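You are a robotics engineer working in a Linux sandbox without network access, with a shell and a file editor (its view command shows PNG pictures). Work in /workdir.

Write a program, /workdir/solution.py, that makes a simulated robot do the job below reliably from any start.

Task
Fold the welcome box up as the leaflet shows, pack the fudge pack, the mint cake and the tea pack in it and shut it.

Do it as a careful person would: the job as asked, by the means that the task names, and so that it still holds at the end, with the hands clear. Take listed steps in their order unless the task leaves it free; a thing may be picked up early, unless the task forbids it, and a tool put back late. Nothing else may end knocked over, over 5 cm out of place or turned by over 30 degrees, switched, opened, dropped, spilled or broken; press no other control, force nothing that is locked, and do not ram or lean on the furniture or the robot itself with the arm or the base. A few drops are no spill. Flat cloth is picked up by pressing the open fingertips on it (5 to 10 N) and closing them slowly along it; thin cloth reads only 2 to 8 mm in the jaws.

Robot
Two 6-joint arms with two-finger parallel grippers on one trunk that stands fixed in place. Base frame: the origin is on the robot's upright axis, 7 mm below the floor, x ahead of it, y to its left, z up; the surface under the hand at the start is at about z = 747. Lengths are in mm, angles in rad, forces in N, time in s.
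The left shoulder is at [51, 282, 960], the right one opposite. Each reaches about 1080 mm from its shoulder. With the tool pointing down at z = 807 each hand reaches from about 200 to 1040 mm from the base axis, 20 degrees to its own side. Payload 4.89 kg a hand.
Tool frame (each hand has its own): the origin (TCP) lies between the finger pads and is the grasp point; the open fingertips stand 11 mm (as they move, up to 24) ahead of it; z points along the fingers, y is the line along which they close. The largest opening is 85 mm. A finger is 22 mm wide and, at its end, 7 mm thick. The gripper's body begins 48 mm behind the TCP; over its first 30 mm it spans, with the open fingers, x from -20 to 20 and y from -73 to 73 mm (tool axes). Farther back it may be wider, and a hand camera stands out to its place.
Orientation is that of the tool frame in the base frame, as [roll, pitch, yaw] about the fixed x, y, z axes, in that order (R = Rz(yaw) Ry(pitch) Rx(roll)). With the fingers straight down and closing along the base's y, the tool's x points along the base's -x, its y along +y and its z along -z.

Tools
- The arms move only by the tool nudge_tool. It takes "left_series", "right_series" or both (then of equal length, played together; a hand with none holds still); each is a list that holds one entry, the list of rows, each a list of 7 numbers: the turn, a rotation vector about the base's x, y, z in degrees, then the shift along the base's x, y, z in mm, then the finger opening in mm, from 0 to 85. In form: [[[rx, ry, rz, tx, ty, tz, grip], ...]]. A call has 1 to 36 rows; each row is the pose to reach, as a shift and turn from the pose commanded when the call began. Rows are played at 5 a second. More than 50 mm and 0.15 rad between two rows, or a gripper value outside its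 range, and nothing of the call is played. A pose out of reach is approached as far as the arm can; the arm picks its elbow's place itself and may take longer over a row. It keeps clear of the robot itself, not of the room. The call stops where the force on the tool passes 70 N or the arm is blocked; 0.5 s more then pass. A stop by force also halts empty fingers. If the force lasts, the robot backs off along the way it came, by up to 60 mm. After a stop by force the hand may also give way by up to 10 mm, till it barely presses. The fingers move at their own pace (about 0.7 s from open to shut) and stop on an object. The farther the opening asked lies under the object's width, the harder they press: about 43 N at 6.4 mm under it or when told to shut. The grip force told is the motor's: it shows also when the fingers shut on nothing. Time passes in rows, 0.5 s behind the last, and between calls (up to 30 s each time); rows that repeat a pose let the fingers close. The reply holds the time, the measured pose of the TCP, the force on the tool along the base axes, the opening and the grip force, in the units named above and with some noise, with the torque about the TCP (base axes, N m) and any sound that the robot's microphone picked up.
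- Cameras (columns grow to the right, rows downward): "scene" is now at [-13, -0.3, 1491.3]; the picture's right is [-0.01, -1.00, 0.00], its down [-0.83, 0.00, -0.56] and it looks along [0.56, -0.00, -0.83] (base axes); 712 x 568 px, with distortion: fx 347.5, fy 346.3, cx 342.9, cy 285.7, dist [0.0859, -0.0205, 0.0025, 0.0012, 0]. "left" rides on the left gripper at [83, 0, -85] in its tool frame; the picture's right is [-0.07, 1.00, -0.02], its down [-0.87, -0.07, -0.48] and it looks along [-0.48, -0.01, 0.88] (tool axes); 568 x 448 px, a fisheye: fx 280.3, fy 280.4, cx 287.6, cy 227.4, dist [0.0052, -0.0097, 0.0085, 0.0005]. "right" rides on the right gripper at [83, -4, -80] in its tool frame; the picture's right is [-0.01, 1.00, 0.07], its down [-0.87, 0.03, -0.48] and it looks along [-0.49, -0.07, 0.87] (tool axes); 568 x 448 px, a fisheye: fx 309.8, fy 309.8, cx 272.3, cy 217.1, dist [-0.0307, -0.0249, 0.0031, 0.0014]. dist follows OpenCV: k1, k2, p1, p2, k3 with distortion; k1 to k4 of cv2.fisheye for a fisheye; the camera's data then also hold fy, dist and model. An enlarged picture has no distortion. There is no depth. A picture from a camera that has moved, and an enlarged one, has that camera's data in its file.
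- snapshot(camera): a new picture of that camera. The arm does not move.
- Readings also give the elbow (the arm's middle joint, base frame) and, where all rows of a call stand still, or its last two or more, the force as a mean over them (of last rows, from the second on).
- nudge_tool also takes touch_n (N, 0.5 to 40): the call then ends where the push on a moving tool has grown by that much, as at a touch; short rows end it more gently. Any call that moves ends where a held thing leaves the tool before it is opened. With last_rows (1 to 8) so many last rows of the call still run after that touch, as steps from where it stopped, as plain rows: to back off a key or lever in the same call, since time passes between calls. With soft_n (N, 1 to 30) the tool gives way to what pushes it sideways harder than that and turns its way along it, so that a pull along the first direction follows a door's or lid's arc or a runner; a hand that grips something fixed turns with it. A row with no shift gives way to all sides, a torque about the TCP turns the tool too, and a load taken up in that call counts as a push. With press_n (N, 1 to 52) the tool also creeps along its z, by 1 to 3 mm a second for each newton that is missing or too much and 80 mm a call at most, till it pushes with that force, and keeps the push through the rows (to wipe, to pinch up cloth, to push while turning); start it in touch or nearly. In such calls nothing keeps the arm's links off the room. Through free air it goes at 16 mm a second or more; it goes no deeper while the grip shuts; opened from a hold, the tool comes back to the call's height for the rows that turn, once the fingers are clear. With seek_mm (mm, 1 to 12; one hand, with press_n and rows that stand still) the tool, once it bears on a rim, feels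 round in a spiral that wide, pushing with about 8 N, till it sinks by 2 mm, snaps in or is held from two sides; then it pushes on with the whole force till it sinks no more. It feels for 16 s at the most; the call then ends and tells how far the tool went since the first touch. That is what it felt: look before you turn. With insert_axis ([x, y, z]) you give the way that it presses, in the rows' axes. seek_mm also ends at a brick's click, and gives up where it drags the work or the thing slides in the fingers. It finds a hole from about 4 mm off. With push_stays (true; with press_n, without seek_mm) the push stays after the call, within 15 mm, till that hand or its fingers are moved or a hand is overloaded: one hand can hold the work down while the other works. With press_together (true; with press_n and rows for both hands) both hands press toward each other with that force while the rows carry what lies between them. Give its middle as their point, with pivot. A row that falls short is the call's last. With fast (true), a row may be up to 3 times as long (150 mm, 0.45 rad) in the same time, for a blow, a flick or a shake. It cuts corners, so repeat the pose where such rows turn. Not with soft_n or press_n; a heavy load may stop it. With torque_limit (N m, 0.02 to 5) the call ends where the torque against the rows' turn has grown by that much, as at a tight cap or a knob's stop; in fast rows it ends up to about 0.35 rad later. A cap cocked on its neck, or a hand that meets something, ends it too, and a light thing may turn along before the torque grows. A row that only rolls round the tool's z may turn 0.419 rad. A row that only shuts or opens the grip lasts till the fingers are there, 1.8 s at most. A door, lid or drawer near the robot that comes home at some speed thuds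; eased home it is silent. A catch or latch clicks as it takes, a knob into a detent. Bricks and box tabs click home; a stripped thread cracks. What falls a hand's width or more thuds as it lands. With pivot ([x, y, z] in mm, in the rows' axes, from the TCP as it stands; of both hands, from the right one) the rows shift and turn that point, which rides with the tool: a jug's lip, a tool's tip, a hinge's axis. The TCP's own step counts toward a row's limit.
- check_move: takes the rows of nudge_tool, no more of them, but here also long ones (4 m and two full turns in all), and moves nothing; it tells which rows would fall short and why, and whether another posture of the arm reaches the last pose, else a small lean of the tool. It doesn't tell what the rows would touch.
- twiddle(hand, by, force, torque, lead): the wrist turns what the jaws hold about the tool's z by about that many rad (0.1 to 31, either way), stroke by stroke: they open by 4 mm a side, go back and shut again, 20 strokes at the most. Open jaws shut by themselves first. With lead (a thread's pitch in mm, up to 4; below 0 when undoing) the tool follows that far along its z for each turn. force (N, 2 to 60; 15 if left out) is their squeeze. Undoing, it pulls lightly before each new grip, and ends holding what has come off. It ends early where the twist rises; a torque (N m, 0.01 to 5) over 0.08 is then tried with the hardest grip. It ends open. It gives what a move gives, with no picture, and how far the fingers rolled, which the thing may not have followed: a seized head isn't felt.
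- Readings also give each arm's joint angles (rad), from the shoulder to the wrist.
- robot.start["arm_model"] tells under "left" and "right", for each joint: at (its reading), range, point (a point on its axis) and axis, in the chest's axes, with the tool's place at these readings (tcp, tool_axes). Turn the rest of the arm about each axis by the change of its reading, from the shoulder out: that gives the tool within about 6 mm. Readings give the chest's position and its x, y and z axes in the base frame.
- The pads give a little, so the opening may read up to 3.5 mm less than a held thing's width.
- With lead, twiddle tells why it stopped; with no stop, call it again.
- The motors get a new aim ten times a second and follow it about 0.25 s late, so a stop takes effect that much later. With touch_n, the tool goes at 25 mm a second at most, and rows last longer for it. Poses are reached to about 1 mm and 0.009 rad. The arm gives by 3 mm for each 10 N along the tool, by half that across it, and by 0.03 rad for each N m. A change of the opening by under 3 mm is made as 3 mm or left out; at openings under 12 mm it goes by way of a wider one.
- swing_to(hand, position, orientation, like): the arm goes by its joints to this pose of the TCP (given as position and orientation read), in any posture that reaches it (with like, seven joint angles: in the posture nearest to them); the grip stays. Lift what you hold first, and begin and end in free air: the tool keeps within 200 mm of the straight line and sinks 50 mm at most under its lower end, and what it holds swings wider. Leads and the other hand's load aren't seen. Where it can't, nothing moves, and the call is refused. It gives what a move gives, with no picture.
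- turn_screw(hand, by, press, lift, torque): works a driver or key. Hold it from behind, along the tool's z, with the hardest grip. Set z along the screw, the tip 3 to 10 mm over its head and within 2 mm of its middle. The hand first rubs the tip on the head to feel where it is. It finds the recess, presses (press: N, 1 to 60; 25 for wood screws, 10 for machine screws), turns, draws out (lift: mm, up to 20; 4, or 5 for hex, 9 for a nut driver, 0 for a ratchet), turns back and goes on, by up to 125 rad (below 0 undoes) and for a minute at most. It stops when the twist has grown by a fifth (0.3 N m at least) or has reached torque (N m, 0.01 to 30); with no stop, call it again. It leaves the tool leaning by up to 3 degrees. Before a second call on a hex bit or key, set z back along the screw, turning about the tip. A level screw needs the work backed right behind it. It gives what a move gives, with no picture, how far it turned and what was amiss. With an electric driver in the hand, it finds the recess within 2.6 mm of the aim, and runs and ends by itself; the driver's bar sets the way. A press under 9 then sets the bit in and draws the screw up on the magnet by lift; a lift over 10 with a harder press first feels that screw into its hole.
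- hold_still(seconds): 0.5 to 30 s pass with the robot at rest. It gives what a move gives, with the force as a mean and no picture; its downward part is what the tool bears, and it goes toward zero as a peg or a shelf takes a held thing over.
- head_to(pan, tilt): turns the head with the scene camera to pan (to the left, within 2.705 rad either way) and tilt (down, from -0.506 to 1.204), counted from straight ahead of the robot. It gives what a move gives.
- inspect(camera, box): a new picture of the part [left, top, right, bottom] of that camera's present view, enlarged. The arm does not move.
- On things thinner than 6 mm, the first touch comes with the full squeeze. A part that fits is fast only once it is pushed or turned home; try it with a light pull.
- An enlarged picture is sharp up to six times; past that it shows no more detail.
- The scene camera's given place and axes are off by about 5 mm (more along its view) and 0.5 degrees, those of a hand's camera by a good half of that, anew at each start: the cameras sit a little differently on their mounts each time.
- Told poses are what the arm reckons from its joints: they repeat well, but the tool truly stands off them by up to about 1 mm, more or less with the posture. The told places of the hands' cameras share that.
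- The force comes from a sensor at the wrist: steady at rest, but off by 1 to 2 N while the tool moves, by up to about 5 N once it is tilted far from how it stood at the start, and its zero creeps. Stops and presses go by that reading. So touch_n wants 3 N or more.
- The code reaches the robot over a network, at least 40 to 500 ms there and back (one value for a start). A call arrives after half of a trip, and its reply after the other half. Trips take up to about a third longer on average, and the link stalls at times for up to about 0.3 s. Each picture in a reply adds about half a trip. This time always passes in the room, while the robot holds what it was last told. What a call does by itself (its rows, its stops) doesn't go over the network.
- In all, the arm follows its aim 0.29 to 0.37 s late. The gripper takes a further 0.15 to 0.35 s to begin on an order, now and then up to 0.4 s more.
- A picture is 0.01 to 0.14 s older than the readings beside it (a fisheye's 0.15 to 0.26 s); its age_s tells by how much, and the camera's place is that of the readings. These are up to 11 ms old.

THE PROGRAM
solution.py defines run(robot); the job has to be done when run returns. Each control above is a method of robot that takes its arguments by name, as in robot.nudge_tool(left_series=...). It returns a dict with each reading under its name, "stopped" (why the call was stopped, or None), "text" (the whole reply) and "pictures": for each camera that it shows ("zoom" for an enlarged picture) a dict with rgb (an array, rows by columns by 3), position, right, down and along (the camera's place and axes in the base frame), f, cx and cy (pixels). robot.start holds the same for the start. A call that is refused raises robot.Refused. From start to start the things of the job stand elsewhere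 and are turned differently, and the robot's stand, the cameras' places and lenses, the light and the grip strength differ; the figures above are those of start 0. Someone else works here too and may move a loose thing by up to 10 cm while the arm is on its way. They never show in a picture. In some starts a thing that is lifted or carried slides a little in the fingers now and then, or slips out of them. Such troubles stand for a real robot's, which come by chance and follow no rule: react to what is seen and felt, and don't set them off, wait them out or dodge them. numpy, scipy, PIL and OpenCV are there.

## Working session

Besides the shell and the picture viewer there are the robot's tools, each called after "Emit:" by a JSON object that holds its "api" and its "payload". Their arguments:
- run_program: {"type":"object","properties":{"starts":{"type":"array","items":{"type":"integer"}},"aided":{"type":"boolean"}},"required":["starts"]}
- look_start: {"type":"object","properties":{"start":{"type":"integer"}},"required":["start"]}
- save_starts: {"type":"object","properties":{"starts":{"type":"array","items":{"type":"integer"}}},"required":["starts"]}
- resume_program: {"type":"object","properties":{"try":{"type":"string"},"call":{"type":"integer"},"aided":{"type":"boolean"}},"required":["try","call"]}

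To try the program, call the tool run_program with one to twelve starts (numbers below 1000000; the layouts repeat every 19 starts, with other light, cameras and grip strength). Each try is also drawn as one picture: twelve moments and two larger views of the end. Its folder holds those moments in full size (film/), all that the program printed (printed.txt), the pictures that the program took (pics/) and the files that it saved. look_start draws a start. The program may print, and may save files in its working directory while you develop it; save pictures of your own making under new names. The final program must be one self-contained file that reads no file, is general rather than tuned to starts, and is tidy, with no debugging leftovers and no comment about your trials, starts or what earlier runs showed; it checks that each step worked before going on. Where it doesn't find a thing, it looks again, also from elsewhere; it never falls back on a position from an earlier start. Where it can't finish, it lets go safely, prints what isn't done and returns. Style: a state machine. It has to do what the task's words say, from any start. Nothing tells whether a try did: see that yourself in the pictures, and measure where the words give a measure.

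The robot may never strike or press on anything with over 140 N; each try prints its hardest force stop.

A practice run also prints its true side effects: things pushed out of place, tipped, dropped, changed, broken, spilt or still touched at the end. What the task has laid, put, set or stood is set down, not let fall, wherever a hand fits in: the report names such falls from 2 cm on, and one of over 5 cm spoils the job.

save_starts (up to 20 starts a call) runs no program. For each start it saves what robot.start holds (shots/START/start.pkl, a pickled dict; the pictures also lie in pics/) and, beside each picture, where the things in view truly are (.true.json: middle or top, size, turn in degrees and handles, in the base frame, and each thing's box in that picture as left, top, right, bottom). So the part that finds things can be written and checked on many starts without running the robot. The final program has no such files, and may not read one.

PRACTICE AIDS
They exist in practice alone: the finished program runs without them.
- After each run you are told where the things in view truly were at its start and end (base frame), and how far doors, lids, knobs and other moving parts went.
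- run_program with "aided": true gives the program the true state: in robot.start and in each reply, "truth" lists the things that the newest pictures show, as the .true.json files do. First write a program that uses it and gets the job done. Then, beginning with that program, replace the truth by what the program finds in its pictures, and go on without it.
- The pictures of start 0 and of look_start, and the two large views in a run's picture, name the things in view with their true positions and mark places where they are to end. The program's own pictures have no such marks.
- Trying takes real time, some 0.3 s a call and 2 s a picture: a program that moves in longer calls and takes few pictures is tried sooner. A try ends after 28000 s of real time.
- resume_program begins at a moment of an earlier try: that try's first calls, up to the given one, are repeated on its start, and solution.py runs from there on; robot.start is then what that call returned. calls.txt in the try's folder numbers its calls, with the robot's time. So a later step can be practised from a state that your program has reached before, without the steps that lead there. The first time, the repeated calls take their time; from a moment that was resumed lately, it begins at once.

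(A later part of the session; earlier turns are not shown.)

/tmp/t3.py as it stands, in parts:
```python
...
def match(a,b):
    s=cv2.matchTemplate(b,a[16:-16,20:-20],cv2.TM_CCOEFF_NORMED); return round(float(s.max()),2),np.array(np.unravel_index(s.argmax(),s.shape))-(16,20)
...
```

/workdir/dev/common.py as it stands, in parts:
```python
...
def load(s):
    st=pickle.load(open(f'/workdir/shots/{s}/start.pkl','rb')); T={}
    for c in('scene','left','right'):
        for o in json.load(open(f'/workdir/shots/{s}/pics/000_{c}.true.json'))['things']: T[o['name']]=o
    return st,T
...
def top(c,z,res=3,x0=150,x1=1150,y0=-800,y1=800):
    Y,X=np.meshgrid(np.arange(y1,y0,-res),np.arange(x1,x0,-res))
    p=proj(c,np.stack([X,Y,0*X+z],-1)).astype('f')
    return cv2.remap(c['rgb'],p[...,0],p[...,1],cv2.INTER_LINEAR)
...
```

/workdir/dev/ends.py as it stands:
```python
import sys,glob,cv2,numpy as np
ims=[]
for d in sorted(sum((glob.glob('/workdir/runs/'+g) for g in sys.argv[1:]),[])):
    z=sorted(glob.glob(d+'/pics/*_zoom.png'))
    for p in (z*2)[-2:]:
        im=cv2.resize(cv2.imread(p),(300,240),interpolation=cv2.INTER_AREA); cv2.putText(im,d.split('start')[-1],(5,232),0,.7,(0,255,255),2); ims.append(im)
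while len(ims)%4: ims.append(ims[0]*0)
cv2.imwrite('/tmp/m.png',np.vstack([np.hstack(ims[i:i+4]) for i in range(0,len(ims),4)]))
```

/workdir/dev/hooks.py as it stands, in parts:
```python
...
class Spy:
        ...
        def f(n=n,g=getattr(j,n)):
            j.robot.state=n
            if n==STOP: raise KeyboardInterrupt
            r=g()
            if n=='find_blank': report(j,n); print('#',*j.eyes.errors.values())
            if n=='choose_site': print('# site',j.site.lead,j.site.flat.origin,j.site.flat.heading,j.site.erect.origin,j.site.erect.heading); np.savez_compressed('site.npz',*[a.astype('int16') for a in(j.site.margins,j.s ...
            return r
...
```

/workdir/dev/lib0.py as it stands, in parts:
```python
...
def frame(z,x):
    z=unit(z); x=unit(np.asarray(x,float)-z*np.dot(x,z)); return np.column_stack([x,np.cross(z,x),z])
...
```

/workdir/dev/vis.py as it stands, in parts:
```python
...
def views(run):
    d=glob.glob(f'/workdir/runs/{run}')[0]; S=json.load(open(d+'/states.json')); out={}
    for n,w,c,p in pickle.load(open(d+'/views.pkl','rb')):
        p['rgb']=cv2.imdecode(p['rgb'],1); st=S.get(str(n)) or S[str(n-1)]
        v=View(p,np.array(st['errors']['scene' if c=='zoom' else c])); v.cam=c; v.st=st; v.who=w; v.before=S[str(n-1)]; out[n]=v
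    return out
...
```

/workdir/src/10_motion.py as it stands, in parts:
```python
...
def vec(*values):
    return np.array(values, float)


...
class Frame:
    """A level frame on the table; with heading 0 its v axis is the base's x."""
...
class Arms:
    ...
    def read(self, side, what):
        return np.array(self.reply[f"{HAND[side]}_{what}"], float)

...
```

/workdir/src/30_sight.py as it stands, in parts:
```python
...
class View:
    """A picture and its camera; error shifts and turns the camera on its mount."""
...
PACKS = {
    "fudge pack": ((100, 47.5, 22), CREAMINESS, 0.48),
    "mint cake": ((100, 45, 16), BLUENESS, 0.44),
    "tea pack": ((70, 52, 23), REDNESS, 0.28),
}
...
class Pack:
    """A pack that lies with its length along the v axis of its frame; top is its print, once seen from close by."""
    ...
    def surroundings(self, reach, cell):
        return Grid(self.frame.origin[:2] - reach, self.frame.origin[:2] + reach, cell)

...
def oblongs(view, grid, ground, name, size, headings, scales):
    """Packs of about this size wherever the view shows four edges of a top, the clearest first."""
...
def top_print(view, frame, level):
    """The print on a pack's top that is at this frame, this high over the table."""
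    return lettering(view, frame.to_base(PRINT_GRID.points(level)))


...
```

View /tmp/m.png

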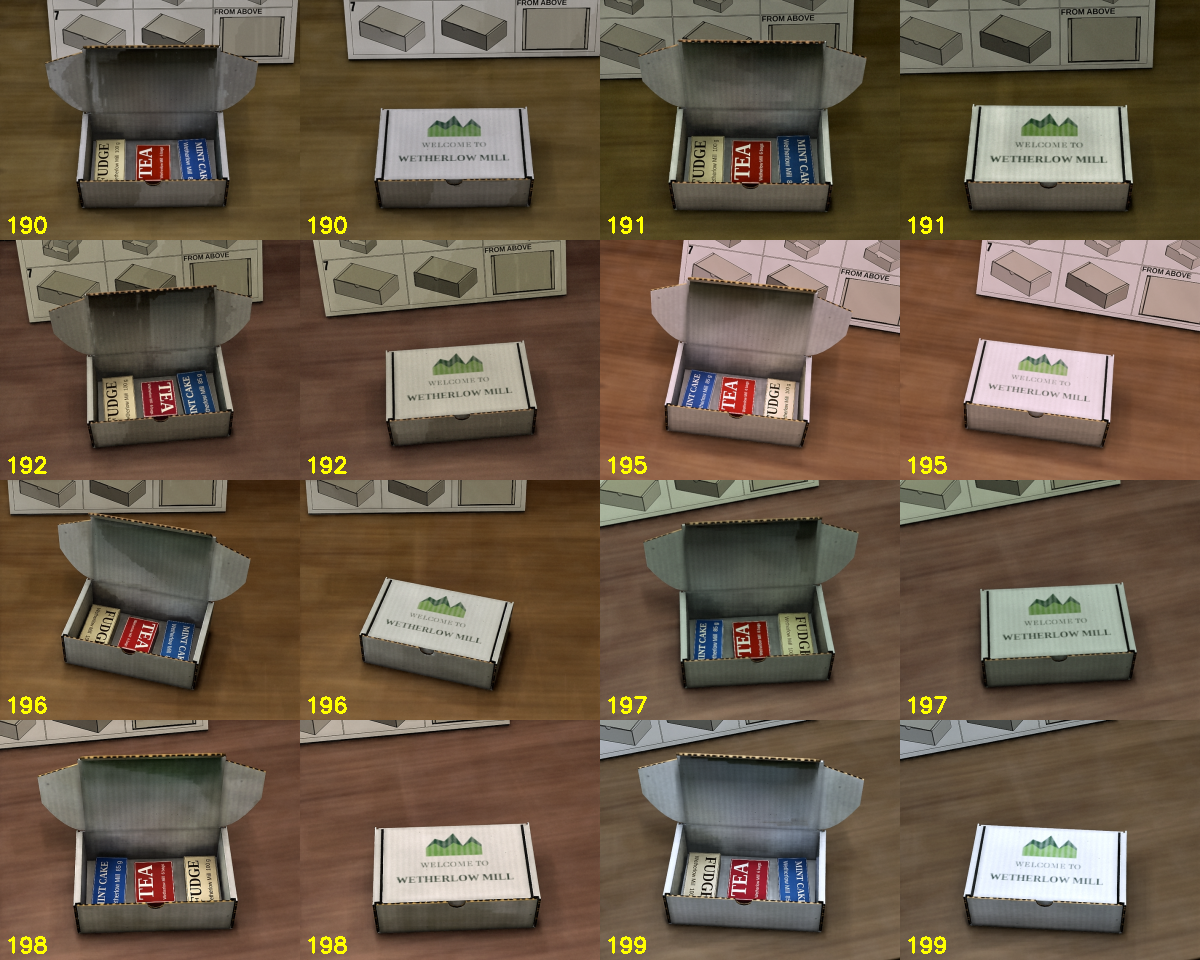

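Emit:
{"api": "run_program", "payload": {"starts": [200,219], "aided": true}}

```text
start 200: the program ran to its end; ended at 962 s after 579 calls; force stops 0; side effects: none; picture: runs/081_start200/film.png
truly, at the start (base frame, mm): welcome box middle [482.0, 160.0, 738.0], turned -15.0 degrees; fudge pack middle [434.0, -350.0, 747.0], turned 134.0 degrees; welcome box inside top [483.0, 164.0, 739.0], turned -15.0 degrees; mint cake middle [298.0, 336.0, 744.0], turned 85.0 degrees; tea pack middle [584.0, -104.0, 747.0], turned 150.0 degrees; welcome box right lid wing middle [642.0, 315.0, 738.0], turned to 0.0 degrees (shut 90.0, open 0.0); welcome box right back ear middle [630.0, 218.0, 738.0], turned to 0.0 degrees (shut 90.0, open 0.0); welcome box lid middle [530.0, 343.0, 738.0], turned to -0.0 degrees (shut 90.0, open 0.0); welcome box back wall middle [506.0, 252.0, 738.0], turned to -0.0 degrees (shut 90.0, open 0.0); welcome box tuck flap middle [553.0, 430.0, 738.0], turned to -0.0 degrees (shut 90.0, open 0.0); welcome box right outer wall middle [613.0, 126.0, 738.0], turned to 0.0 degrees (shut 90.0, open 0.0); welcome box right wall top middle [646.0, 117.0, 738.0], turned to 0.0 degrees (shut 90.0, open 0.0); welcome box right inner wall middle [680.0, 108.0, 738.0], turned to 0.0 degrees (shut 90.0, open 0.0); welcome box left lid wing middle [419.0, 374.0, 738.0], turned to 0.0 degrees (shut 90.0, open 0.0); welcome box left back ear middle [382.0, 284.0, 738.0], turned to 0.0 degrees (shut 90.0, open 0.0); welcome box right front ear middle [583.0, 36.0, 738.0], turned to -0.0 degrees (shut 90.0, open 0.0)
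truly, at the end (base frame, mm): welcome box middle [567.0, 43.0, 738.0], turned -87.0 degrees; fudge pack middle [570.0, -18.0, 750.0], turned -178.0 degrees; welcome box inside top [571.0, 43.0, 739.0], turned -87.0 degrees; mint cake middle [330.0, 436.0, 744.0], turned 108.0 degrees; tea pack middle [606.0, -297.0, 747.0], turned 150.0 degrees; welcome box left lid wing middle [629.0, 162.0, 864.0], turned to 1.2 degrees (shut 90.0, open 0.0); welcome box left wall top middle [561.0, 143.0, 801.0], turned to 84.9 degrees (shut 90.0, open 0.0); welcome box left outer wall middle [561.0, 146.0, 770.0], turned to 89.6 degrees (shut 90.0, open 0.0); welcome box left inner wall middle [561.0, 139.0, 770.0], turned to 94.4 degrees (shut 90.0, open 0.0); welcome box tuck flap middle [643.0, 47.0, 953.0], turned to -0.9 degrees (shut 90.0, open 0.0); welcome box right lid wing middle [642.0, -69.0, 864.0], turned to 0.1 degrees (shut 90.0, open 0.0)
truly, parts that move: welcome box right lid wing turns from 90 (shut) to 0 (open) degrees: 0 at the start, 0 to 0.1 on the way, 0.1 at the end; welcome box right back ear turns from 90 (shut) to 0 (open) degrees: 0 at the start, -28.8 to 158.6 on the way, 89.5 at the end; welcome box lid turns from 90 (shut) to 0 (open) degrees: -0 at the start, -24.1 to 33.6 on the way, -3.4 at the end; welcome box back wall turns from 90 (shut) to 0 (open) degrees: -0 at the start, -0 to 148.2 on the way, 89.3 at the end; welcome box tuck flap turns from 90 (shut) to 0 (open) degrees: -0 at the start, -4.1 to -0 on the way, -0.9 at the end; welcome box right outer wall turns from 90 (shut) to 0 (open) degrees: 0 at the start, 0 to 90.4 on the way, 89.6 at the end; welcome box right wall top turns from 90 (shut) to 0 (open) degrees: 0 at the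 start, -0.1 to 99.2 on the way, 84.7 at the end; welcome box right inner wall turns from 90 (shut) to 0 (open) degrees: 0 at the start, 0 to 106.8 on the way, 94.6 at the end

start 219: the program ran to its end; ended at 1157 s after 542 calls; force stops 0; side effects: welcome box flap is still touched; welcome box right dust is still touched; welcome box right side is still touched; picture: runs/081_start219/film.png
truly, at the start (base frame, mm): welcome box middle [482.0, 160.0, 738.0], turned -15.0 degrees; fudge pack middle [434.0, -350.0, 747.0], turned 134.0 degrees; welcome box inside top [483.0, 164.0, 739.0], turned -15.0 degrees; mint cake middle [298.0, 336.0, 744.0], turned 85.0 degrees; tea pack middle [584.0, -104.0, 747.0], turned 150.0 degrees; welcome box tuck flap middle [553.0, 430.0, 738.0], turned to -0.0 degrees (shut 90.0, open 0.0); welcome box right lid wing middle [642.0, 315.0, 738.0], turned to 0.0 degrees (shut 90.0, open 0.0); welcome box lid middle [530.0, 343.0, 738.0], turned to -0.0 degrees (shut 90.0, open 0.0); welcome box right front ear middle [583.0, 36.0, 738.0], turned to -0.0 degrees (shut 90.0, open 0.0); welcome box back wall middle [506.0, 252.0, 738.0], turned to -0.0 degrees (shut 90.0, open 0.0); welcome box right back ear middle [630.0, 218.0, 738.0], turned to 0.0 degrees (shut 90.0, open 0.0); welcome box left lid wing middle [419.0, 374.0, 738.0], turned to 0.0 degrees (shut 90.0, open 0.0); box leaflet middle [865.0, 78.0, 869.0], turned -85.0 degrees; welcome box right inner wall middle [680.0, 108.0, 738.0], turned to 0.0 degrees (shut 90.0, open 0.0); welcome box front wall middle [458.0, 68.0, 738.0], turned to 0.0 degrees (shut 90.0, open 0.0); welcome box right wall top middle [646.0, 117.0, 738.0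], turned to 0.0 degrees (shut 90.0, open 0.0)
truly, at the end (base frame, mm): welcome box middle [298.0, -371.0, 737.0], turned -152.0 degrees; fudge pack middle [236.0, -402.0, 721.0], turned 116.0 degrees; welcome box inside top [299.0, -375.0, 738.0], turned -152.0 degrees; mint cake middle [444.0, 481.0, 744.0], turned 85.0 degrees; tea pack middle [576.0, -316.0, 747.0], turned 150.0 degrees; welcome box tuck flap middle [244.0, -450.0, 942.0], turned to -0.8 degrees (shut 90.0, open 0.0); welcome box lid middle [278.0, -441.0, 858.0], turned to -0.7 degrees (shut 90.0, open 0.0); welcome box left lid wing middle [344.0, -380.0, 894.0], turned to 86.0 degrees (shut 90.0, open 0.0); welcome box right lid wing middle [183.0, -490.0, 815.0], turned to 0.6 degrees (shut 90.0, open 0.0); welcome box back wall middle [313.0, -431.0, 772.0], turned to 89.4 degrees (shut 90.0, open 0.0); welcome box left wall top middle [356.0, -333.0, 833.0], turned to 82.7 degrees (shut 90.0, open 0.0); welcome box right wall top middle [192.0, -419.0, 757.0], turned to 82.6 degrees (shut 90.0, open 0.0); welcome box left inner wall middle [364.0, -332.0, 804.0], turned to 96.6 degrees (shut 90.0, open 0.0); welcome box left outer wall middle [371.0, -329.0, 805.0], turned to 89.6 degrees (shut 90.0, open 0.0); welcome box right inner wall middle [207.0, -415.0, 730.0], turned to 96.6 degrees (shut 90.0, open 0.0); welcome box right outer wall middle [201.0, -418.0, 726.0], turned to 89.6 degrees (shut 90.0, open 0.0)
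truly, parts that move: welcome box tuck flap turns from 90 (shut) to 0 (open) degrees: -0 at the start, -0.8 to -0 on the way, -0.8 at the end; welcome box right lid wing turns from 90 (shut) to 0 (open) degrees: 0 at the start, -0.5 to 10.8 on the way, 0.6 at the end; welcome box lid turns from 90 (shut) to 0 (open) degrees: -0 at the start, -1.1 to 36.9 on the way, -0.7 at the end; welcome box right front ear turns from 90 (shut) to 0 (open) degrees: -0 at the start, -33.2 to 166 on the way, 89.6 at the end; welcome box back wall turns from 90 (shut) to 0 (open) degrees: -0 at the start, -0 to 146.6 on the way, 89.4 at the end; welcome box right back ear turns from 90 (shut) to 0 (open) degrees: 0 at the start, -24.5 to 159.4 on the way, 89.5 at the end; welcome box left lid wing turns from 90 (shut) to 0 (open) degrees: 0 at the start, 0 to 137 on the way, 86 at the end; welcome box right inner wall turns from 90 (shut) to 0 (open) degrees: 0 at the start, -0.2 to 108.7 on the way, 96.6 at the end
```

```bash
cd /workdir; grep -n "Trouble\|drag\|^# site\|Not done" runs/081_start200/printed.txt | grep -v " chec" | cut -c1-200 | head -24; grep " chec" runs/081_start200/printed.txt | tail -6 | cut -c1-330; echo; grep "Trouble\|^# [0-9s]\|Not done" runs/081_start219/printed.txt | cut -c1-190 | head -50
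```

```text
23:# site -1 [420.  160.  735.9] 0.0 [565.   40.  735.9] 3.0
36:Trouble with moving the packs out of the way: a pose is out of reach
50:Trouble with moving the packs out of the way: a pose is out of reach
64:Trouble with moving the packs out of the way: a pose is out of reach
370:Trouble with packing the fudge pack, the mint cake and the tea pack: the mint cake does not stay put
402:Trouble with packing the fudge pack, the mint cake and the tea pack: the mint cake does not stay put
434:Trouble with packing the fudge pack, the mint cake and the tea pack: the mint cake does not stay put
466:Trouble with packing the fudge pack, the mint cake and the tea pack: the mint cake does not stay put
498:Trouble with packing the fudge pack, the mint cake and the tea pack: the mint cake does not stay put
530:Trouble with packing the fudge pack, the mint cake and the tea pack: the mint cake does not stay put
562:Trouble with packing the fudge pack, the mint cake and the tea pack: the mint cake does not stay put
594:Trouble with packing the fudge pack, the mint cake and the tea pack: the mint cake does not stay put
626:Trouble with packing the fudge pack, the mint cake and the tea pack: the mint cake does not stay put
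658:Trouble with packing the fudge pack, the mint cake and the tea pack: the mint cake does not stay put
690:Trouble with packing the fudge pack, the mint cake and the tea pack: the mint cake does not stay put
722:Trouble with packing the fudge pack, the mint cake and the tea pack: the mint cake does not stay put
727:Trouble with packing the fudge pack, the mint cake and the tea pack: it still is not right
729:Not done: packing the fudge pack, the mint cake and the tea pack; folding the tuck flap; shutting the lid
511 0s can_bring_to chec  left hand would fall short: row 3, 4 (row 3: the arm would meet the robot's body; short by 45.0 mm and 0.0 rad; another posture of the arm reaches the last pose)
512 0s can_bring_to chec  left hand would fall short: row 3, 4 (row 3: the arm would meet the robot's body; short by 45.0 mm and 0.0 rad; another posture of the arm reaches the last pose)
534 0s can_bring_to chec  left hand would fall short: row 3, 4 (row 3: the arm would meet the robot's body; short by 45.0 mm and 0.0 rad; another posture of the arm reaches the last pose)
535 0s can_bring_to chec  left hand would fall short: row 3, 4 (row 3: the arm would meet the robot's body; short by 45.0 mm and 0.0 rad; another posture of the arm reaches the last pose)
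557 0s can_bring_to chec  left hand would fall short: row 3, 4 (row 3: the arm would meet the robot's body; short by 45.0 mm and 0.0 rad; another posture of the arm reaches the last pose)
558 0s can_bring_to chec  left hand would fall short: row 3, 4 (row 3: the arm would meet the robot's body; short by 45.0 mm and 0.0 rad; another posture of the arm reaches the last pose)

# 19 find_blank err(-0.3,-1.1,0.5) -0.2 
# site 1 [425. 180. 736.] -18.0 [560.  20. 736.] 0.0
# 56 place_blank 0.2s err(-0.3,-1.1,0.5) -0.1 a1.00
# 67 place_blank 0.7s err(1.2,-1.5,0.5) -0.1 a0.99
# 76 place_blank 0.2s err(1.8,-0.3,0.5) 0.3 a1.00
# 85 place_blank 0.2s err(2.4,-0.5,0.5) 0.1 a1.00
# 85 raise_front 0.2s err(2.2,-0.1,0.5) 0.1 a1.00
# 99 raise_front 0.2s err(2.1,0.1,0.5) 0.0 a0.98
# 99 raise_back 0.4s err(2.2,-0.1,0.5) 0.0 a0.99
Trouble with folding the back wall up: a pose is out of reach
# 121 raise_back 0.6s err(2.0,-0.2,0.5) -0.0 a0.86 lid15/17 flap3/0
# 121 place_box 0.2s err(2.1,-0.2,0.5) 0.0 a0.91 lid15/17
# 133 place_box 0.8s err(1.3,0.8,0.5) 0.3 a0.98 B78/87 lid15/17
# 142 place_box 0.2s err(1.7,0.8,0.5) 0.6 a0.98 B78/87 lid14/17
# 142 fold_ears 0.3s err(1.7,0.9,0.5) 0.5 a0.97 B79/87 lid12/17
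# 155 fold_ears 0.3s err(1.8,0.5,0.5) 0.6 a0.89 B79/76 lid13/16
# 168 fold_ears 0.3s err(1.8,0.5,0.5) 0.5 a0.90 B81/78 lid13/16
# 168 square_walls 0.2s err(1.8,0.5,0.5) 0.6 a0.95 B80/78 lid13/16
# 181 square_walls 0.3s err(1.9,0.3,0.5) 0.7 a0.98 lid14/16
# 181 roll_sides 0.2s err(1.9,0.3,0.5) 0.7 a0.99 lid14/16
# 220 roll_sides 0.3s err(0.7,0.4,0.5) -0.1 a0.99 B89/86 lid10/15 Rinner92/96
Trouble with rolling the side walls over: the box seems to have been moved
# 225 roll_sides 0.3s err(1.0,-0.5,0.5) 0.4 a0.98 B89/88 lid9/14 Rinner92/96
# 260 roll_sides 0.4s err(1.4,0.3,0.5) 0.1 a0.94 B91/87 Rinner92/97
# 295 roll_sides 0.3s err(2.4,-0.0,0.5) -0.3 a0.93 B93/87 Linner92/99 Rinner92/97
# 295 fill_box 0.3s err(2.4,-0.1,0.5) 0.0 a0.93 B90/87 Linner92/99 Rinner92/97
# 315 fill_box 0.3s err(2.2,-0.2,0.5) 0.0 a0.94 Linner92/99 Rinner92/97
# 325 fill_box 0.3s err(2.2,1.1,0.5) -0.2 a0.94 Linner92/99 Rinner92/97
Trouble with packing the fudge pack, the mint cake and the tea pack: the mint cake met something on its way down
# 348 fill_box 0.9s err(1.7,1.1,0.5) 0.6 a0.93 Linner92/97 Rinner92/97
Trouble with packing the fudge pack, the mint cake and the tea pack: the mint cake is not where it should be
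# 359 fill_box 0.3s err(1.8,1.1,0.5) 0.7 a0.92 Linner92/97 Rinner92/97
Trouble with packing the fudge pack, the mint cake and the tea pack: the mint cake met something on its way down
# 382 fill_box 0.9s err(1.6,1.6,0.5) 1.3 a0.94 flap-2/0 Linner92/97 Rinner92/97
Trouble with packing the fudge pack, the mint cake and the tea pack: the mint cake met something on its way down
# 405 fill_box 0.8s err(2.2,2.2,0.5) 0.2 a0.92 flap-2/0 Linner92/97 Rinner92/97
Trouble with packing the fudge pack, the mint cake and the tea pack: the mint cake met something on its way down
# 428 fill_box 1.0s err(2.4,2.0,0.5) 1.0 a0.88 Linner92/97 Rinner92/97
Trouble with packing the fudge pack, the mint cake and the tea pack: the mint cake met something on its way down
# 465 fill_box 0.9s err(2.5,2.5,0.5) 0.3 a0.86 Linner92/97 Rinner92/97
Trouble with packing the fudge pack, the mint cake and the tea pack: the mint cake met something on its way down
# 502 fill_box 1.0s err(1.7,3.9,0.5) 1.0 a0.87 Linner92/97 Rinner92/97
Trouble with packing the fudge pack, the mint cake and the tea pack: the mint cake met something on its way down
Trouble with taking the hands away: a pose is out of reach
Trouble with packing the fudge pack, the mint cake and the tea pack: the box does not look as it should
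Trouble with taking the hands away: a pose is out of reach
Trouble with packing the fudge pack, the mint cake and the tea pack: the box does not look as it should
Trouble with taking the hands away: a pose is out of reach
Trouble with packing the fudge pack, the mint cake and the tea pack: the box does not look as it should
Trouble with taking the hands away: a pose is out of reach
```

```bash
cd /workdir && sed -n '24,40p;336,352p' runs/081_start200/printed.txt | sed 's/hand would fall short//; s/another posture.*//' | cut -c1-210; grep "m@" runs/081_start200/printed.txt | cut -c1-120 | head -5; echo; grep "^1[01][0-9] \|^12[01] " runs/081_start219/printed.txt | tail -9| cut -c1-300
```

```text
21 0s scan snap 
22 0s can_bring_to chec  left : row 2, 3, 4, 5 (row 2: the arm would meet the robot's body; short by 49.0 mm and 0.175 rad; 
23 0s can_bring_to chec  left : row 2, 3, 4, 5 (row 2: the arm would meet the robot's body; short by 28.0 mm and 0.087 rad; 
24 0s can_bring_to chec  left : row 2, 3, 4, 5 (row 2: the arm would meet the robot's body; short by 28.0 mm and 0.0 rad; 
25 0s can_bring_to chec  left : row 3, 4, 5 (row 3: the arm would meet the robot's body; short by 49.0 mm and 0.0 rad; 
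28 54s line_up l(-229,179,95.5) F(-0,1,0) 
29 0s locate snap 
#    seen m 103x48 off 2.7 [ 0.7 -1.6  8.1]
30 56s line_up l(-224,124,31.5) F(1,1,0) 
31 0s offset_from snap 
#    print inf [ 0.7 -1.6  0.6] 0
32 58s line_up l(-229,152,64.7) F(1,1,-1)  left hand out of reach, approached as far as the arm can: row 3 (row 3: the arm would meet the robot's body; short by 21.0 mm and 0.122 rad)
Trouble with moving the packs out of the way: a pose is out of reach
33 65s withdraw l(-120,217,300.0) F(-1,0,0) r(83,-558,299.8) F(0,-1,-1) 
34 0s scan snap 
35 0s can_bring_to chec  left : row 2, 3, 4, 5 (row 2: the arm would meet the robot's body; short by 46.0 mm and 0.157 rad; 
36 0s can_bring_to chec  left : row 2, 3, 4, 5 (row 2: the arm would meet the robot's body; short by 30.0 mm and 0.087 rad; 
298 652s push_pack r(-16,1,9.9) F(-0,1,0) 
299 654s push_pack r(27,1,9.8) F(0,1,0) f@570,-18,750,-178,t0
300 656s push_pack r(0,2,94.9) F(-1,0,-1) 
301 660s withdraw l(-364,-123,300.2) F(-0,1,0) r(435,-172,299.8) F(-1,1,-0) 
302 0s look insp 
# 302 fill_box 0.2s err(1.7,1.6,0.6) -0.3 a0.98 Linner92/94 Rinner92/95
#    f [35.5 84.5] [62.8  1.1 14.1]
303 0s scan snap 
304 0s can_bring_to chec  left : row 3, 4 (row 3: the arm would meet the robot's body; short by 46.0 mm and 0.0 rad; 
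305 0s can_bring_to chec  left : row 3, 4 (row 3: the arm would meet the robot's body; short by 46.0 mm and 0.0 rad; 
308 668s line_up l(-457,-224,95.0) F(-0,0,1) 
309 0s locate snap 
#    seen m 103x47 off 4.5 [ 0.8 -1.6  8.1]
310 669s line_up l(-405,-213,29.4) F(-0,1,1) 
311 0s offset_from snap 
#    print inf [ 0.8 -1.6  0.6] 0
312 671s line_up l(-458,-228,95.0) F(-1,0,0) 
82 146s slide l(-20,78,5.9) F(-6,5,19) r(-94,-108,4.0) F(6,-3,9) m@331,418,744,99,t0 w@458,146,738,36,t0
93 165s slide l(-93,59,5.8) F(-6,-5,20) r(24,-104,6.2) F(6,2,11) m@331,428,744,105,t0 w@434,153,738,10,t0
102 181s slide l(-105,12,6.0) F(2,-9,21) r(87,-40,6.0) F(1,6,12) m@331,435,744,108,t0 w@427,158,738,4,t0

113 253s lift_back_wall r(115,232,48.4) F(1,0,0) B=18 Rwing=1 lid=15
114 255s travel l(-140,-5,19.7) F(5,-1,2) 
115 257s bear_down l(-140,-6,8.9) F(4,0,3) 
116 258s bear_down l(-140,-5,8.3) F(8,-5,34) 
117 266s stand_back_wall r(10,34,28.8) F(6,6,24) B=141 LBe=-7 RBe=-6 lid=19
118 269s stand_back_wall hold B=145 LBe=-20 RBe=-20 lid=14
119 272s stand_back_wall l(-124,-193,73.0) F(1,-1,1) LBe=-24 RBe=-24 lid=12 left hand out of reach, approached as far as the arm can: row 11 (row 11: the arm would meet the robot's body; short by 43.0 mm and 0.0 rad)
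120 276s withdraw l(-208,-69,300.4) F(-0,-0,0) r(558,163,293.1) F(-0,-0,0) B=87 F=86 LBe=-8 lid=17 w@406,185,738,-18,t0
121 0s look insp 
```

```bash
cd /workdir && cat dev/vis.py | head -30; cat > /tmp/a.py <<'E'
import pickle,cv2,numpy as np
P={n:p for n,w,c,p in pickle.load(open('runs/081_start200/views.pkl','rb'))}
ims=[cv2.resize(cv2.imdecode(P[n]['rgb'],1)[...,::-1],(426,336)) for n in (29,31,309,311)]
cv2.imwrite('/tmp/m.png',np.vstack([np.hstack(ims[:2]),np.hstack(ims[2:])]))
E
python3 /tmp/a.py
```

```text
import sys,time,glob; sys.path.insert(0,'/workdir/dev')
from common import *
for _f in sorted(glob.glob('/workdir/src/*.py')): exec(compile(open(_f).read(),_f,'exec'))
np.set_printoptions(precision=1,suppress=True,linewidth=200)
def views(run):
    d=glob.glob(f'/workdir/runs/{run}')[0]; S=json.load(open(d+'/states.json')); out={}
    for n,w,c,p in pickle.load(open(d+'/views.pkl','rb')):
        p['rgb']=cv2.imdecode(p['rgb'],1); st=S.get(str(n)) or S[str(n-1)]
        v=View(p,np.array(st['errors']['scene' if c=='zoom' else c])); v.cam=c; v.st=st; v.who=w; v.before=S[str(n-1)]; out[n]=v
    return out
def boxof(v): return Box(Frame(*v.st['box']),v.st['folds'])
def draw(v,box=None,names=None,col=(255,0,0),im=None):
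    o=v.picture['rgb'].copy() if im is None else im
    if box is not None:
        for n,P in box.outlines().items():
            if names is None or n in names: cv2.polylines(o,[np.rint(v.pixels(P)*16).astype('int32')],1,col,1,16,4)
    return o
```

View /tmp/m.png

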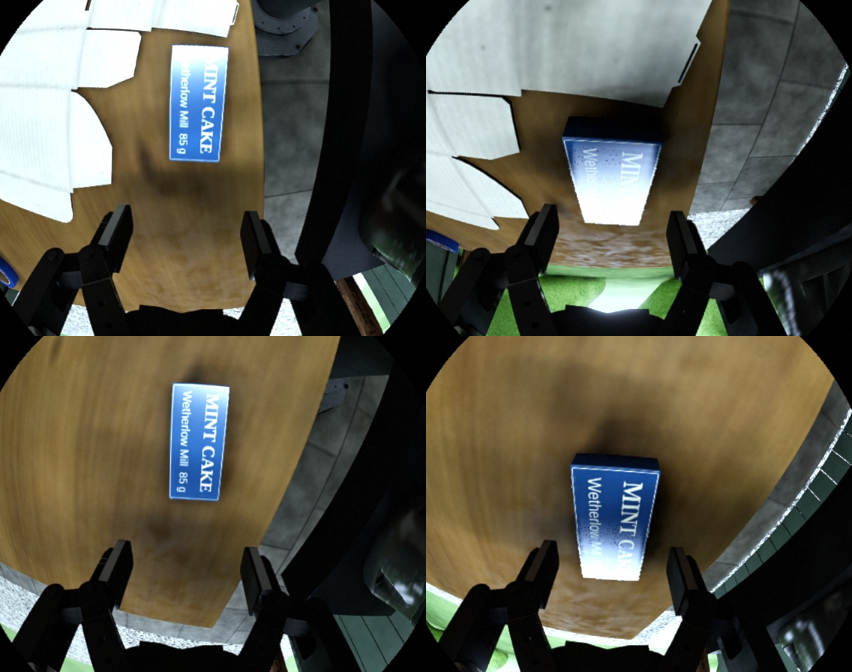

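```bash
cd /workdir && cat > dev/offs.py <<'E'
import sys; sys.path.insert(0,'/workdir/dev')
from vis import *
import os
out=[]
for d in sorted(glob.glob('/workdir/runs/0[678]*/views.pkl')):
    r=d.split('/')[-2]
    if r<'063': continue
    L=open(os.path.dirname(d)+'/printed.txt').read().split('\n')
    if not any(l.startswith('#    print') for l in L): continue
    S=json.load(open(os.path.dirname(d)+'/states.json')); P={n:(c,p) for n,w,c,p in pickle.load(open(d,'rb'))}
    for i,l in enumerate(L):
        if l.startswith('#    seen'): m=re.match(r'#    seen (\w) (\d+)x(\d+)',l); loc=int(L[i-1].split()[0])
        if l.startswith('#    print') and m:
            n=int(L[i-1].split()[0]); st=S[str(n-1)]; c=P[n][0]
            out.append(dict(run=r,n=n,name=[k for k in PACKS if k[0]==m[1]][0],size=(int(m[2]),int(m[3])),line=l[5:],aim=st['aim']['-1' if c=='left' else '1'],z=st['box'][2],err=st['errors'][c],p=P[n][1],p0=P[loc][1],box=st['box'],folds=st['folds']))
pickle.dump(out,open('/tmp/offs.pkl','wb')); print(len(out))
E
python3 dev/offs.py; cat > /tmp/o.py <<'E'
import sys; sys.path.insert(0,'/workdir/dev')
from vis import *
D=pickle.load(open('/tmp/offs.pkl','rb')); R=[]
def V(p,e): return View({**p,'rgb':cv2.imdecode(p['rgb'],1)},np.array(e))
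for d in D:
    if d['run']=='081_start200' and d['n']>320: continue
    a=d['aim']; f=Frame(a[0],a[1],d['z'],a[5]); lift=84 if a[2]-d['z']>70 else 0; h=PACKS[d['name']][0][2]; v=V(d['p'],d['err'])
    if not lift: top=top_print(V(d['p0'],d['err']),f,h)
    sc=cv2.matchTemplate(top_print(v,f,lift+h),top[16:-16,20:-20],cv2.TM_CCOEFF_NORMED).max()
    pk=Pack(d['name'],f,(*d['size'],h),1)
    o=oblongs(v,pk.surroundings(90,1.5),d['z']+lift,d['name'],(*d['size'],h),f.heading+vec(-3,0,3),(0.97,1,1.03))[0]
    off=np.linalg.norm((o.frame.origin-f.origin)[:2]); R.append((lift,sc,off,o.clarity))
    if sc<.55 or off>5: print(d['run'],d['n'],d['name'][0],lift,'sc%.2f off%.0f cl%.2f'%(sc,off,o.clarity),d['line'])
R=np.array(R)
for l in (0,84): print(l,(R[:,0]==l).sum(),np.percentile(R[R[:,0]==l,1:],[5,25,50,95],axis=0).T.round(2).tolist())
E
python3 /tmp/o.py | tail -50
```

```text
293
063_start1 27 t 0 sc0.27 off21 cl0.45 print inf [-19.3  81.1   0.2] 0
063_start10 47 t 0 sc0.18 off46 cl0.34 print inf [-20.1 -79.4  -0.1] 0
063_start10 286 f 84 sc0.78 off42 cl0.45 print 3.2 [-0.3 -1.6  0.4] 0
063_start10 319 m 84 sc0.87 off7 cl0.57 print 2.0 [-0.5 -1.6  0.4] 0
063_start17 240 f 0 sc0.39 off69 cl0.57 print 19.8 [-26.5  69.9   0.6] 0
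063_start3 234 m 0 sc0.43 off38 cl0.68 print 22.4 [16.  53.7 -0.3] 0
063_start8 267 f 84 sc0.90 off36 cl0.48 print 2.0 [-0.1 -0.3  0.6] 0
063_start8 298 m 84 sc0.82 off8 cl0.53 print 2.2 [ 0.1 -0.3  0.1] 0
064_start5 223 f 84 sc0.77 off11 cl0.45 print 3.0 [-0.4 -0.3 -0.5] 0
068_start11 221 f 0 sc0.92 off9 cl0.59 print 2.2 [-0.7 -3.9  0.2] 0
068_start11 228 f 84 sc0.83 off12 cl0.50 print 4.1 [-0.4 -4.7 -0.8] 0
068_start15 27 t 0 sc0.32 off65 cl0.32 print inf [ 56.1 -77.3   1. ] 0
068_start15 249 f 84 sc0.79 off9 cl0.52 print 4.0 [ 0.4 -1.2  0.5] 0
068_start18 249 m 84 sc0.57 off13 cl0.48 print 10.0 [-1.2 -4.3 -6. ] 2
069_start8 29 m 0 sc0.91 off6 cl0.62 print 1.0 [ 0.7 -1.3  0. ] 0
076_start193 251 m 84 sc0.86 off8 cl0.56 print 3.2 [-0.2 -1.6 -0.3] 0
081_start200 31 m 0 sc0.34 off3 cl0.69 print inf [ 0.7 -1.6  0.6] 0
081_start200 44 m 0 sc0.34 off2 cl0.71 print inf [ 0.8 -1.6  0.6] 0
081_start200 57 m 0 sc0.32 off0 cl0.73 print inf [ 0.7 -1.6  0.6] 0
081_start219 355 m 0 sc0.28 off50 cl0.38 print inf [ 1.1 -1.4  0.5] 0
0 153 [[0.41, 0.86, 0.89, 0.96], [0.0, 1.5, 1.5, 5.32], [0.54, 0.58, 0.62, 0.72]]
84 95 [[0.75, 0.83, 0.87, 0.92], [0.0, 1.5, 2.12, 9.92], [0.46, 0.5, 0.54, 0.62]]
```

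```bash
cd /workdir && grep "^5[123][0-9] " runs/081_start219/printed.txt | cut -c1-200 | sed -n '8,22p'; grep -h "^# [0-9]* fold_ears" runs/0[67]*/printed.txt | grep -o "lid-*[0-9]*/-*[0-9]*" | sort | uniq -c | sort -k1nr | awk '{printf $2"x"$1" "}'; echo; cat /tmp/t.py | head -30; ls dev
```

```text
517 1122s set_down l(-25,2,71.7) F(2,1,1) g45.6/10 Lwing=103 f@237,-371,750,100,t0 m@382,-324,811,-60,t0 w@293,-359,738,-79,t0
518 1130s carry l(-480,-666,41.4) F(-1,-0,-1) g45.6/10 Lwing=86 Rwing=-0 f@240,-383,728,108,t18 m@444,481,780,85,t0 w@295,-361,734,-68,t18
519 1132s set_down l(-479,-666,5.1) F(-0,-2,2) g45.6/10 m@444,481,744,85,t0
520 1134s set_down l(-480,-666,5.2) F(-0,-1,0) 
521 1135s set_down l(-480,-666,44.1) F(-1,-1,-0) 
522 1138s withdraw l(-480,-666,130.1) F(-1,-1,0) r(188,86,299.7) F(0,-0,0) lid=-1 right hand out of reach, approached as far as the arm can: row 8 (row 8: the arm would meet the robot's body; short by
523 0s look insp 
524 0s look snap 
525 0s look insp 
526 1142s withdraw l(-472,-659,149.7) F(0,-1,-0) r(201,86,299.6) F(0,-0,0) f@240,-387,729,111,t20 w@296,-363,739,-67,t20 right hand out of reach, approached as far as the arm can: row 4 (row 4: the ar
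527 0s look insp 
528 0s look snap 
529 0s look insp 
530 1146s withdraw l(-465,-652,169.9) F(-0,-1,0) r(201,86,299.9) F(0,-0,-0) f@240,-390,728,112,t21 right hand out of reach, approached as far as the arm can: row 4 (row 4: the arm would meet the robot
531 0s look insp 
lid-4/-2x8 lid-6/-2x8 lid-7/-2x7 lid-8/-2x5 lid-7/-3x4 lid-8/-3x4 lid-3/-2x3 lid-9/-2x3 lid-9/-3x3 lid-1/-3x2 lid-5/-2x2 lid-5/-3x2 lid-6/-3x2 lid-9/-4x2 lid-1/-4x1 lid-10/-2x1 lid-11/-3x1 lid-13/-5x1 lid-2/-0x1 lid-3/-1x1 lid-4/-1x1 lid-5/-0x1 lid-5/-1x1 lid-6/-1x1 lid-6/-4x1 lid-8/-4x1 
exec(open('/workdir/dev/vis.py').read())
ims=[]
for s in map(int,sys.argv[1:]):
    runs=sorted(glob.glob(f'/workdir/runs/0[6-9][1-9]_start{s}'))
    if runs:
        v=[v for v in views(runs[-1].split('/')[-1]).values() if v.before['state']=='choose_site'][0]; box=boxof(v); z=box.frame.origin[2]
        ps=[find_pack(v,n,Grid((190, -680), (1100, 680),2.5),box) for n in PACKS]
    else:
        st,T=load(s); v=View(st['pictures']['scene']); b=T['welcome box']; z=b['foot_top_z'][0]
        box=v.fit(v.search(Box(Frame(*b['centre'][:2],z,b['yaw']+90)),16,6,5))
        ps=[Pack(n,Frame(*T[n]['centre'][:2],z,wrapped(T[n]['yaw'],180)),*T[n]['size'][:2]) for n in PACKS]
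    tb=Table(v,box,ps); S=Site(tb,box.frame,ps); sp=lambda f:np.array([[*f.origin[:2],f.heading]])
    o=np.nan_to_num(np.exp(v.from_above(TABLE_GRID,z))-10).clip(0,255).astype('uint8')
    def draw(P,c): cv2.polylines(o,[TABLE_GRID.pixels(P).astype('int32')],1,c)
    for P in Box(S.flat).outlines().values(): draw(P,(255,0,255))
    draw(Box(S.erect).outlines()['floor'],(0,0,255)); out=[]
    for p in sorted(ps,key=lambda p:-np.linalg.norm(p.frame.origin-S.erect.origin)):
        if S.is_in_the_way(p):
            a=p.frame.origin; side=S.hand_for(p) if hasattr(S,'hand_for') else (1 if S.erect.from_base(a)[0]>0 else -1)
            p.frame=Frame(*S.place_aside(p,side,[q for q in ps if q is not p]),p.frame.heading); draw(p.outline(),(255,255,0)); draw([a,p.frame.origin],(255,255,0)); out.append('%s(%d,%d)%s'%(p.name[0],*p.frame.origin[:2],'!!'*int(S.is_in_the_way(p))))
    print(s,sp(box.frame)[0].astype(int),S.lead,sp(S.flat)[0].astype(int),S.room_flat(sp(S.flat),S.lead),sp(S.erect)[0].astype(int),S.room_erect(sp(S.erect),S.lead),*out)
    o[np.abs(tb.insets)<5]=(0,255,0); o[np.abs(tb.clearances)<5]=(255,0,0); o=o[::-1,::-1].copy(); cv2.putText(o,str(s),(5,20),0,.6,(255,255,0),2); ims.append(o)
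sheet([cv2.resize(i,None,fx=.9,fy=.9,interpolation=3) for i in ims],5)
build.sh
common.py
e1.py
ed.py
ends.py
final.sh
grips.py
hooks.py
indata.py
ineval.py
insum.py
kin.py
last.sh
lib0.py
lint.py
log.sh
main.py
main_job.py
main_walls.py
offs.py
old_50_job.py
outer.py
packdata.py
packeval.py
packs.py
packsum.py
reach.py
rect0.py
replay.py
show.py
sites.py
sum.sh
tables.py
vis.py
walls.py
widths.py
```

```bash
cd /workdir && grep "^3[234][0-9] " runs/081_start219/printed.txt | cut -c1-170 | sed -n '17,29p'; cat dev/indata.py dev/ineval.py dev/insum.py
```

```text
338 789s carry l(-27,1,90.9) F(-0,0,0) g45.6/10 Lwing=103 f@576,-85,750,169,t0 m@583,74,829,3,t0 w@587,-26,738,-10,t0
339 0s offset_from snap 
340 791s set_down l(-26,1,72.7) F(-1,0,1) g45.6/10 Linner=97 Lrim=83 m@583,73,811,3,t1
341 797s carry l(-488,-134,41.7) F(-1,0,-2) g45.6/10 
342 799s set_down l(-489,-133,6.1) F(-1,1,-1) g45.6/11 
343 801s set_down l(-488,-133,6.0) F(-1,1,-0) 
344 802s set_down l(-489,-134,44.0) F(-2,0,0) 
345 808s withdraw l(-360,-146,299.0) F(-1,-0,-0) r(438,-189,300.1) F(-0,-0,0) m@425,527,744,84,t0
346 0s look insp 
347 0s look snap 
348 0s look insp 
349 0s scan snap 
"cache of open-box views -> /tmp/in.pkl"
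exec(open('/workdir/dev/vis.py').read())
import os
out=[]
for d in sorted(glob.glob('/workdir/runs/'+sys.argv[1])):
    if not os.path.exists(d+'/views.pkl'): continue
    r=d.split('/')[-1]; last=None; seen={}; P={}
    for n,v in views(r).items():
        if v.who=='locate':
            aim=v.st['aim']['-1' if v.cam=='left' else '1']; T=v.st['T']; k=min((k for k in PACKS if k in T),key=lambda k:np.linalg.norm(np.array(T[k]['centre'][:2])-aim[:2])); seen[k]=v
        if v.who!='look' or v.cam!='zoom' or v.before['state'] not in('fill_box','roll_sides') or not all(k in v.st['T'] for k in PACKS) or v.st['state'] not in('fill_box','crease_flap'): continue
        for k,h in seen.items():
            c=np.array(h.st['T'][k]['centre'][:2]); pk=find_pack(h,k,Grid(c-100,c+100,2),boxof(h))
            if pk: pk=sharpened(h,pk); P[k]=((pk.length,pk.width,pk.height),top_print(h,pk.frame,pk.height))
        seen={}
        key=np.array([v.st['T'][k]['centre'] for k in PACKS])
        if last is not None and np.abs(key-last).max()<5: continue
        last=key; p=dict(v.picture); p['rgb']=cv2.imencode('.png',p['rgb'])[1]
        out.append((r[1:4]+r[9:]+':%d'%n,p,v.st['errors']['scene'],v.st['box'],v.st['folds'],{k:v.st['T'][k] for k in PACKS},P))
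pickle.dump(out,open('/tmp/in.pkl','wb')); print(len(out))
exec(open('/workdir/dev/vis.py').read())
D=pickle.load(open('/tmp/in.pkl','rb')); R=[]; t0=time.time()
for tag,p,e,b,f,T,P in D[int(sys.argv[1])::2]:
    p=dict(p); p['rgb']=cv2.imdecode(p['rgb'],1); v=View(p,np.array(e)); box=Box(Frame(*b),f)
    if v.agreement(box)<.75: continue
    for k in P:
        pk=Pack(k,None,P[k][0],1); pk.top=P[k][1]; s,h,c=find_packed(v,pk,box)
        t=box.frame.from_base(T[k]['centre']); inside=abs(t[0])<95 and abs(t[1])<60
        R.append((tag,k,inside,s,*(c-t)[:2],wrapped(T[k]['yaw']-box.frame.heading-h,180),P[k][0][1]-sorted(T[k]['size'])[1]))
pickle.dump(R,open('/tmp/I%s.pkl'%sys.argv[1],'wb')); print((time.time()-t0)/len(R))
import pickle,numpy as np
np.set_printoptions(precision=2,suppress=True,linewidth=200)
R=pickle.load(open('/tmp/I0.pkl','rb'))+pickle.load(open('/tmp/I1.pkl','rb'))
for k in('fudge pack','mint cake','tea pack'):
    A=sorted([r for r in R if r[1]==k and r[2]],key=lambda r:r[3]); B=sorted([r for r in R if r[1]==k and not r[2]],key=lambda r:-r[3])
    print(k,len(A),len(B),'low',*['%s %.2f'%(r[0],r[3]) for r in A[:5]],'| false',*['%s %.2f'%(r[0],r[3]) for r in B[:4]])
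    print(np.percentile([r[3:] for r in A],(0,5,50,95,100),axis=0).T)
```

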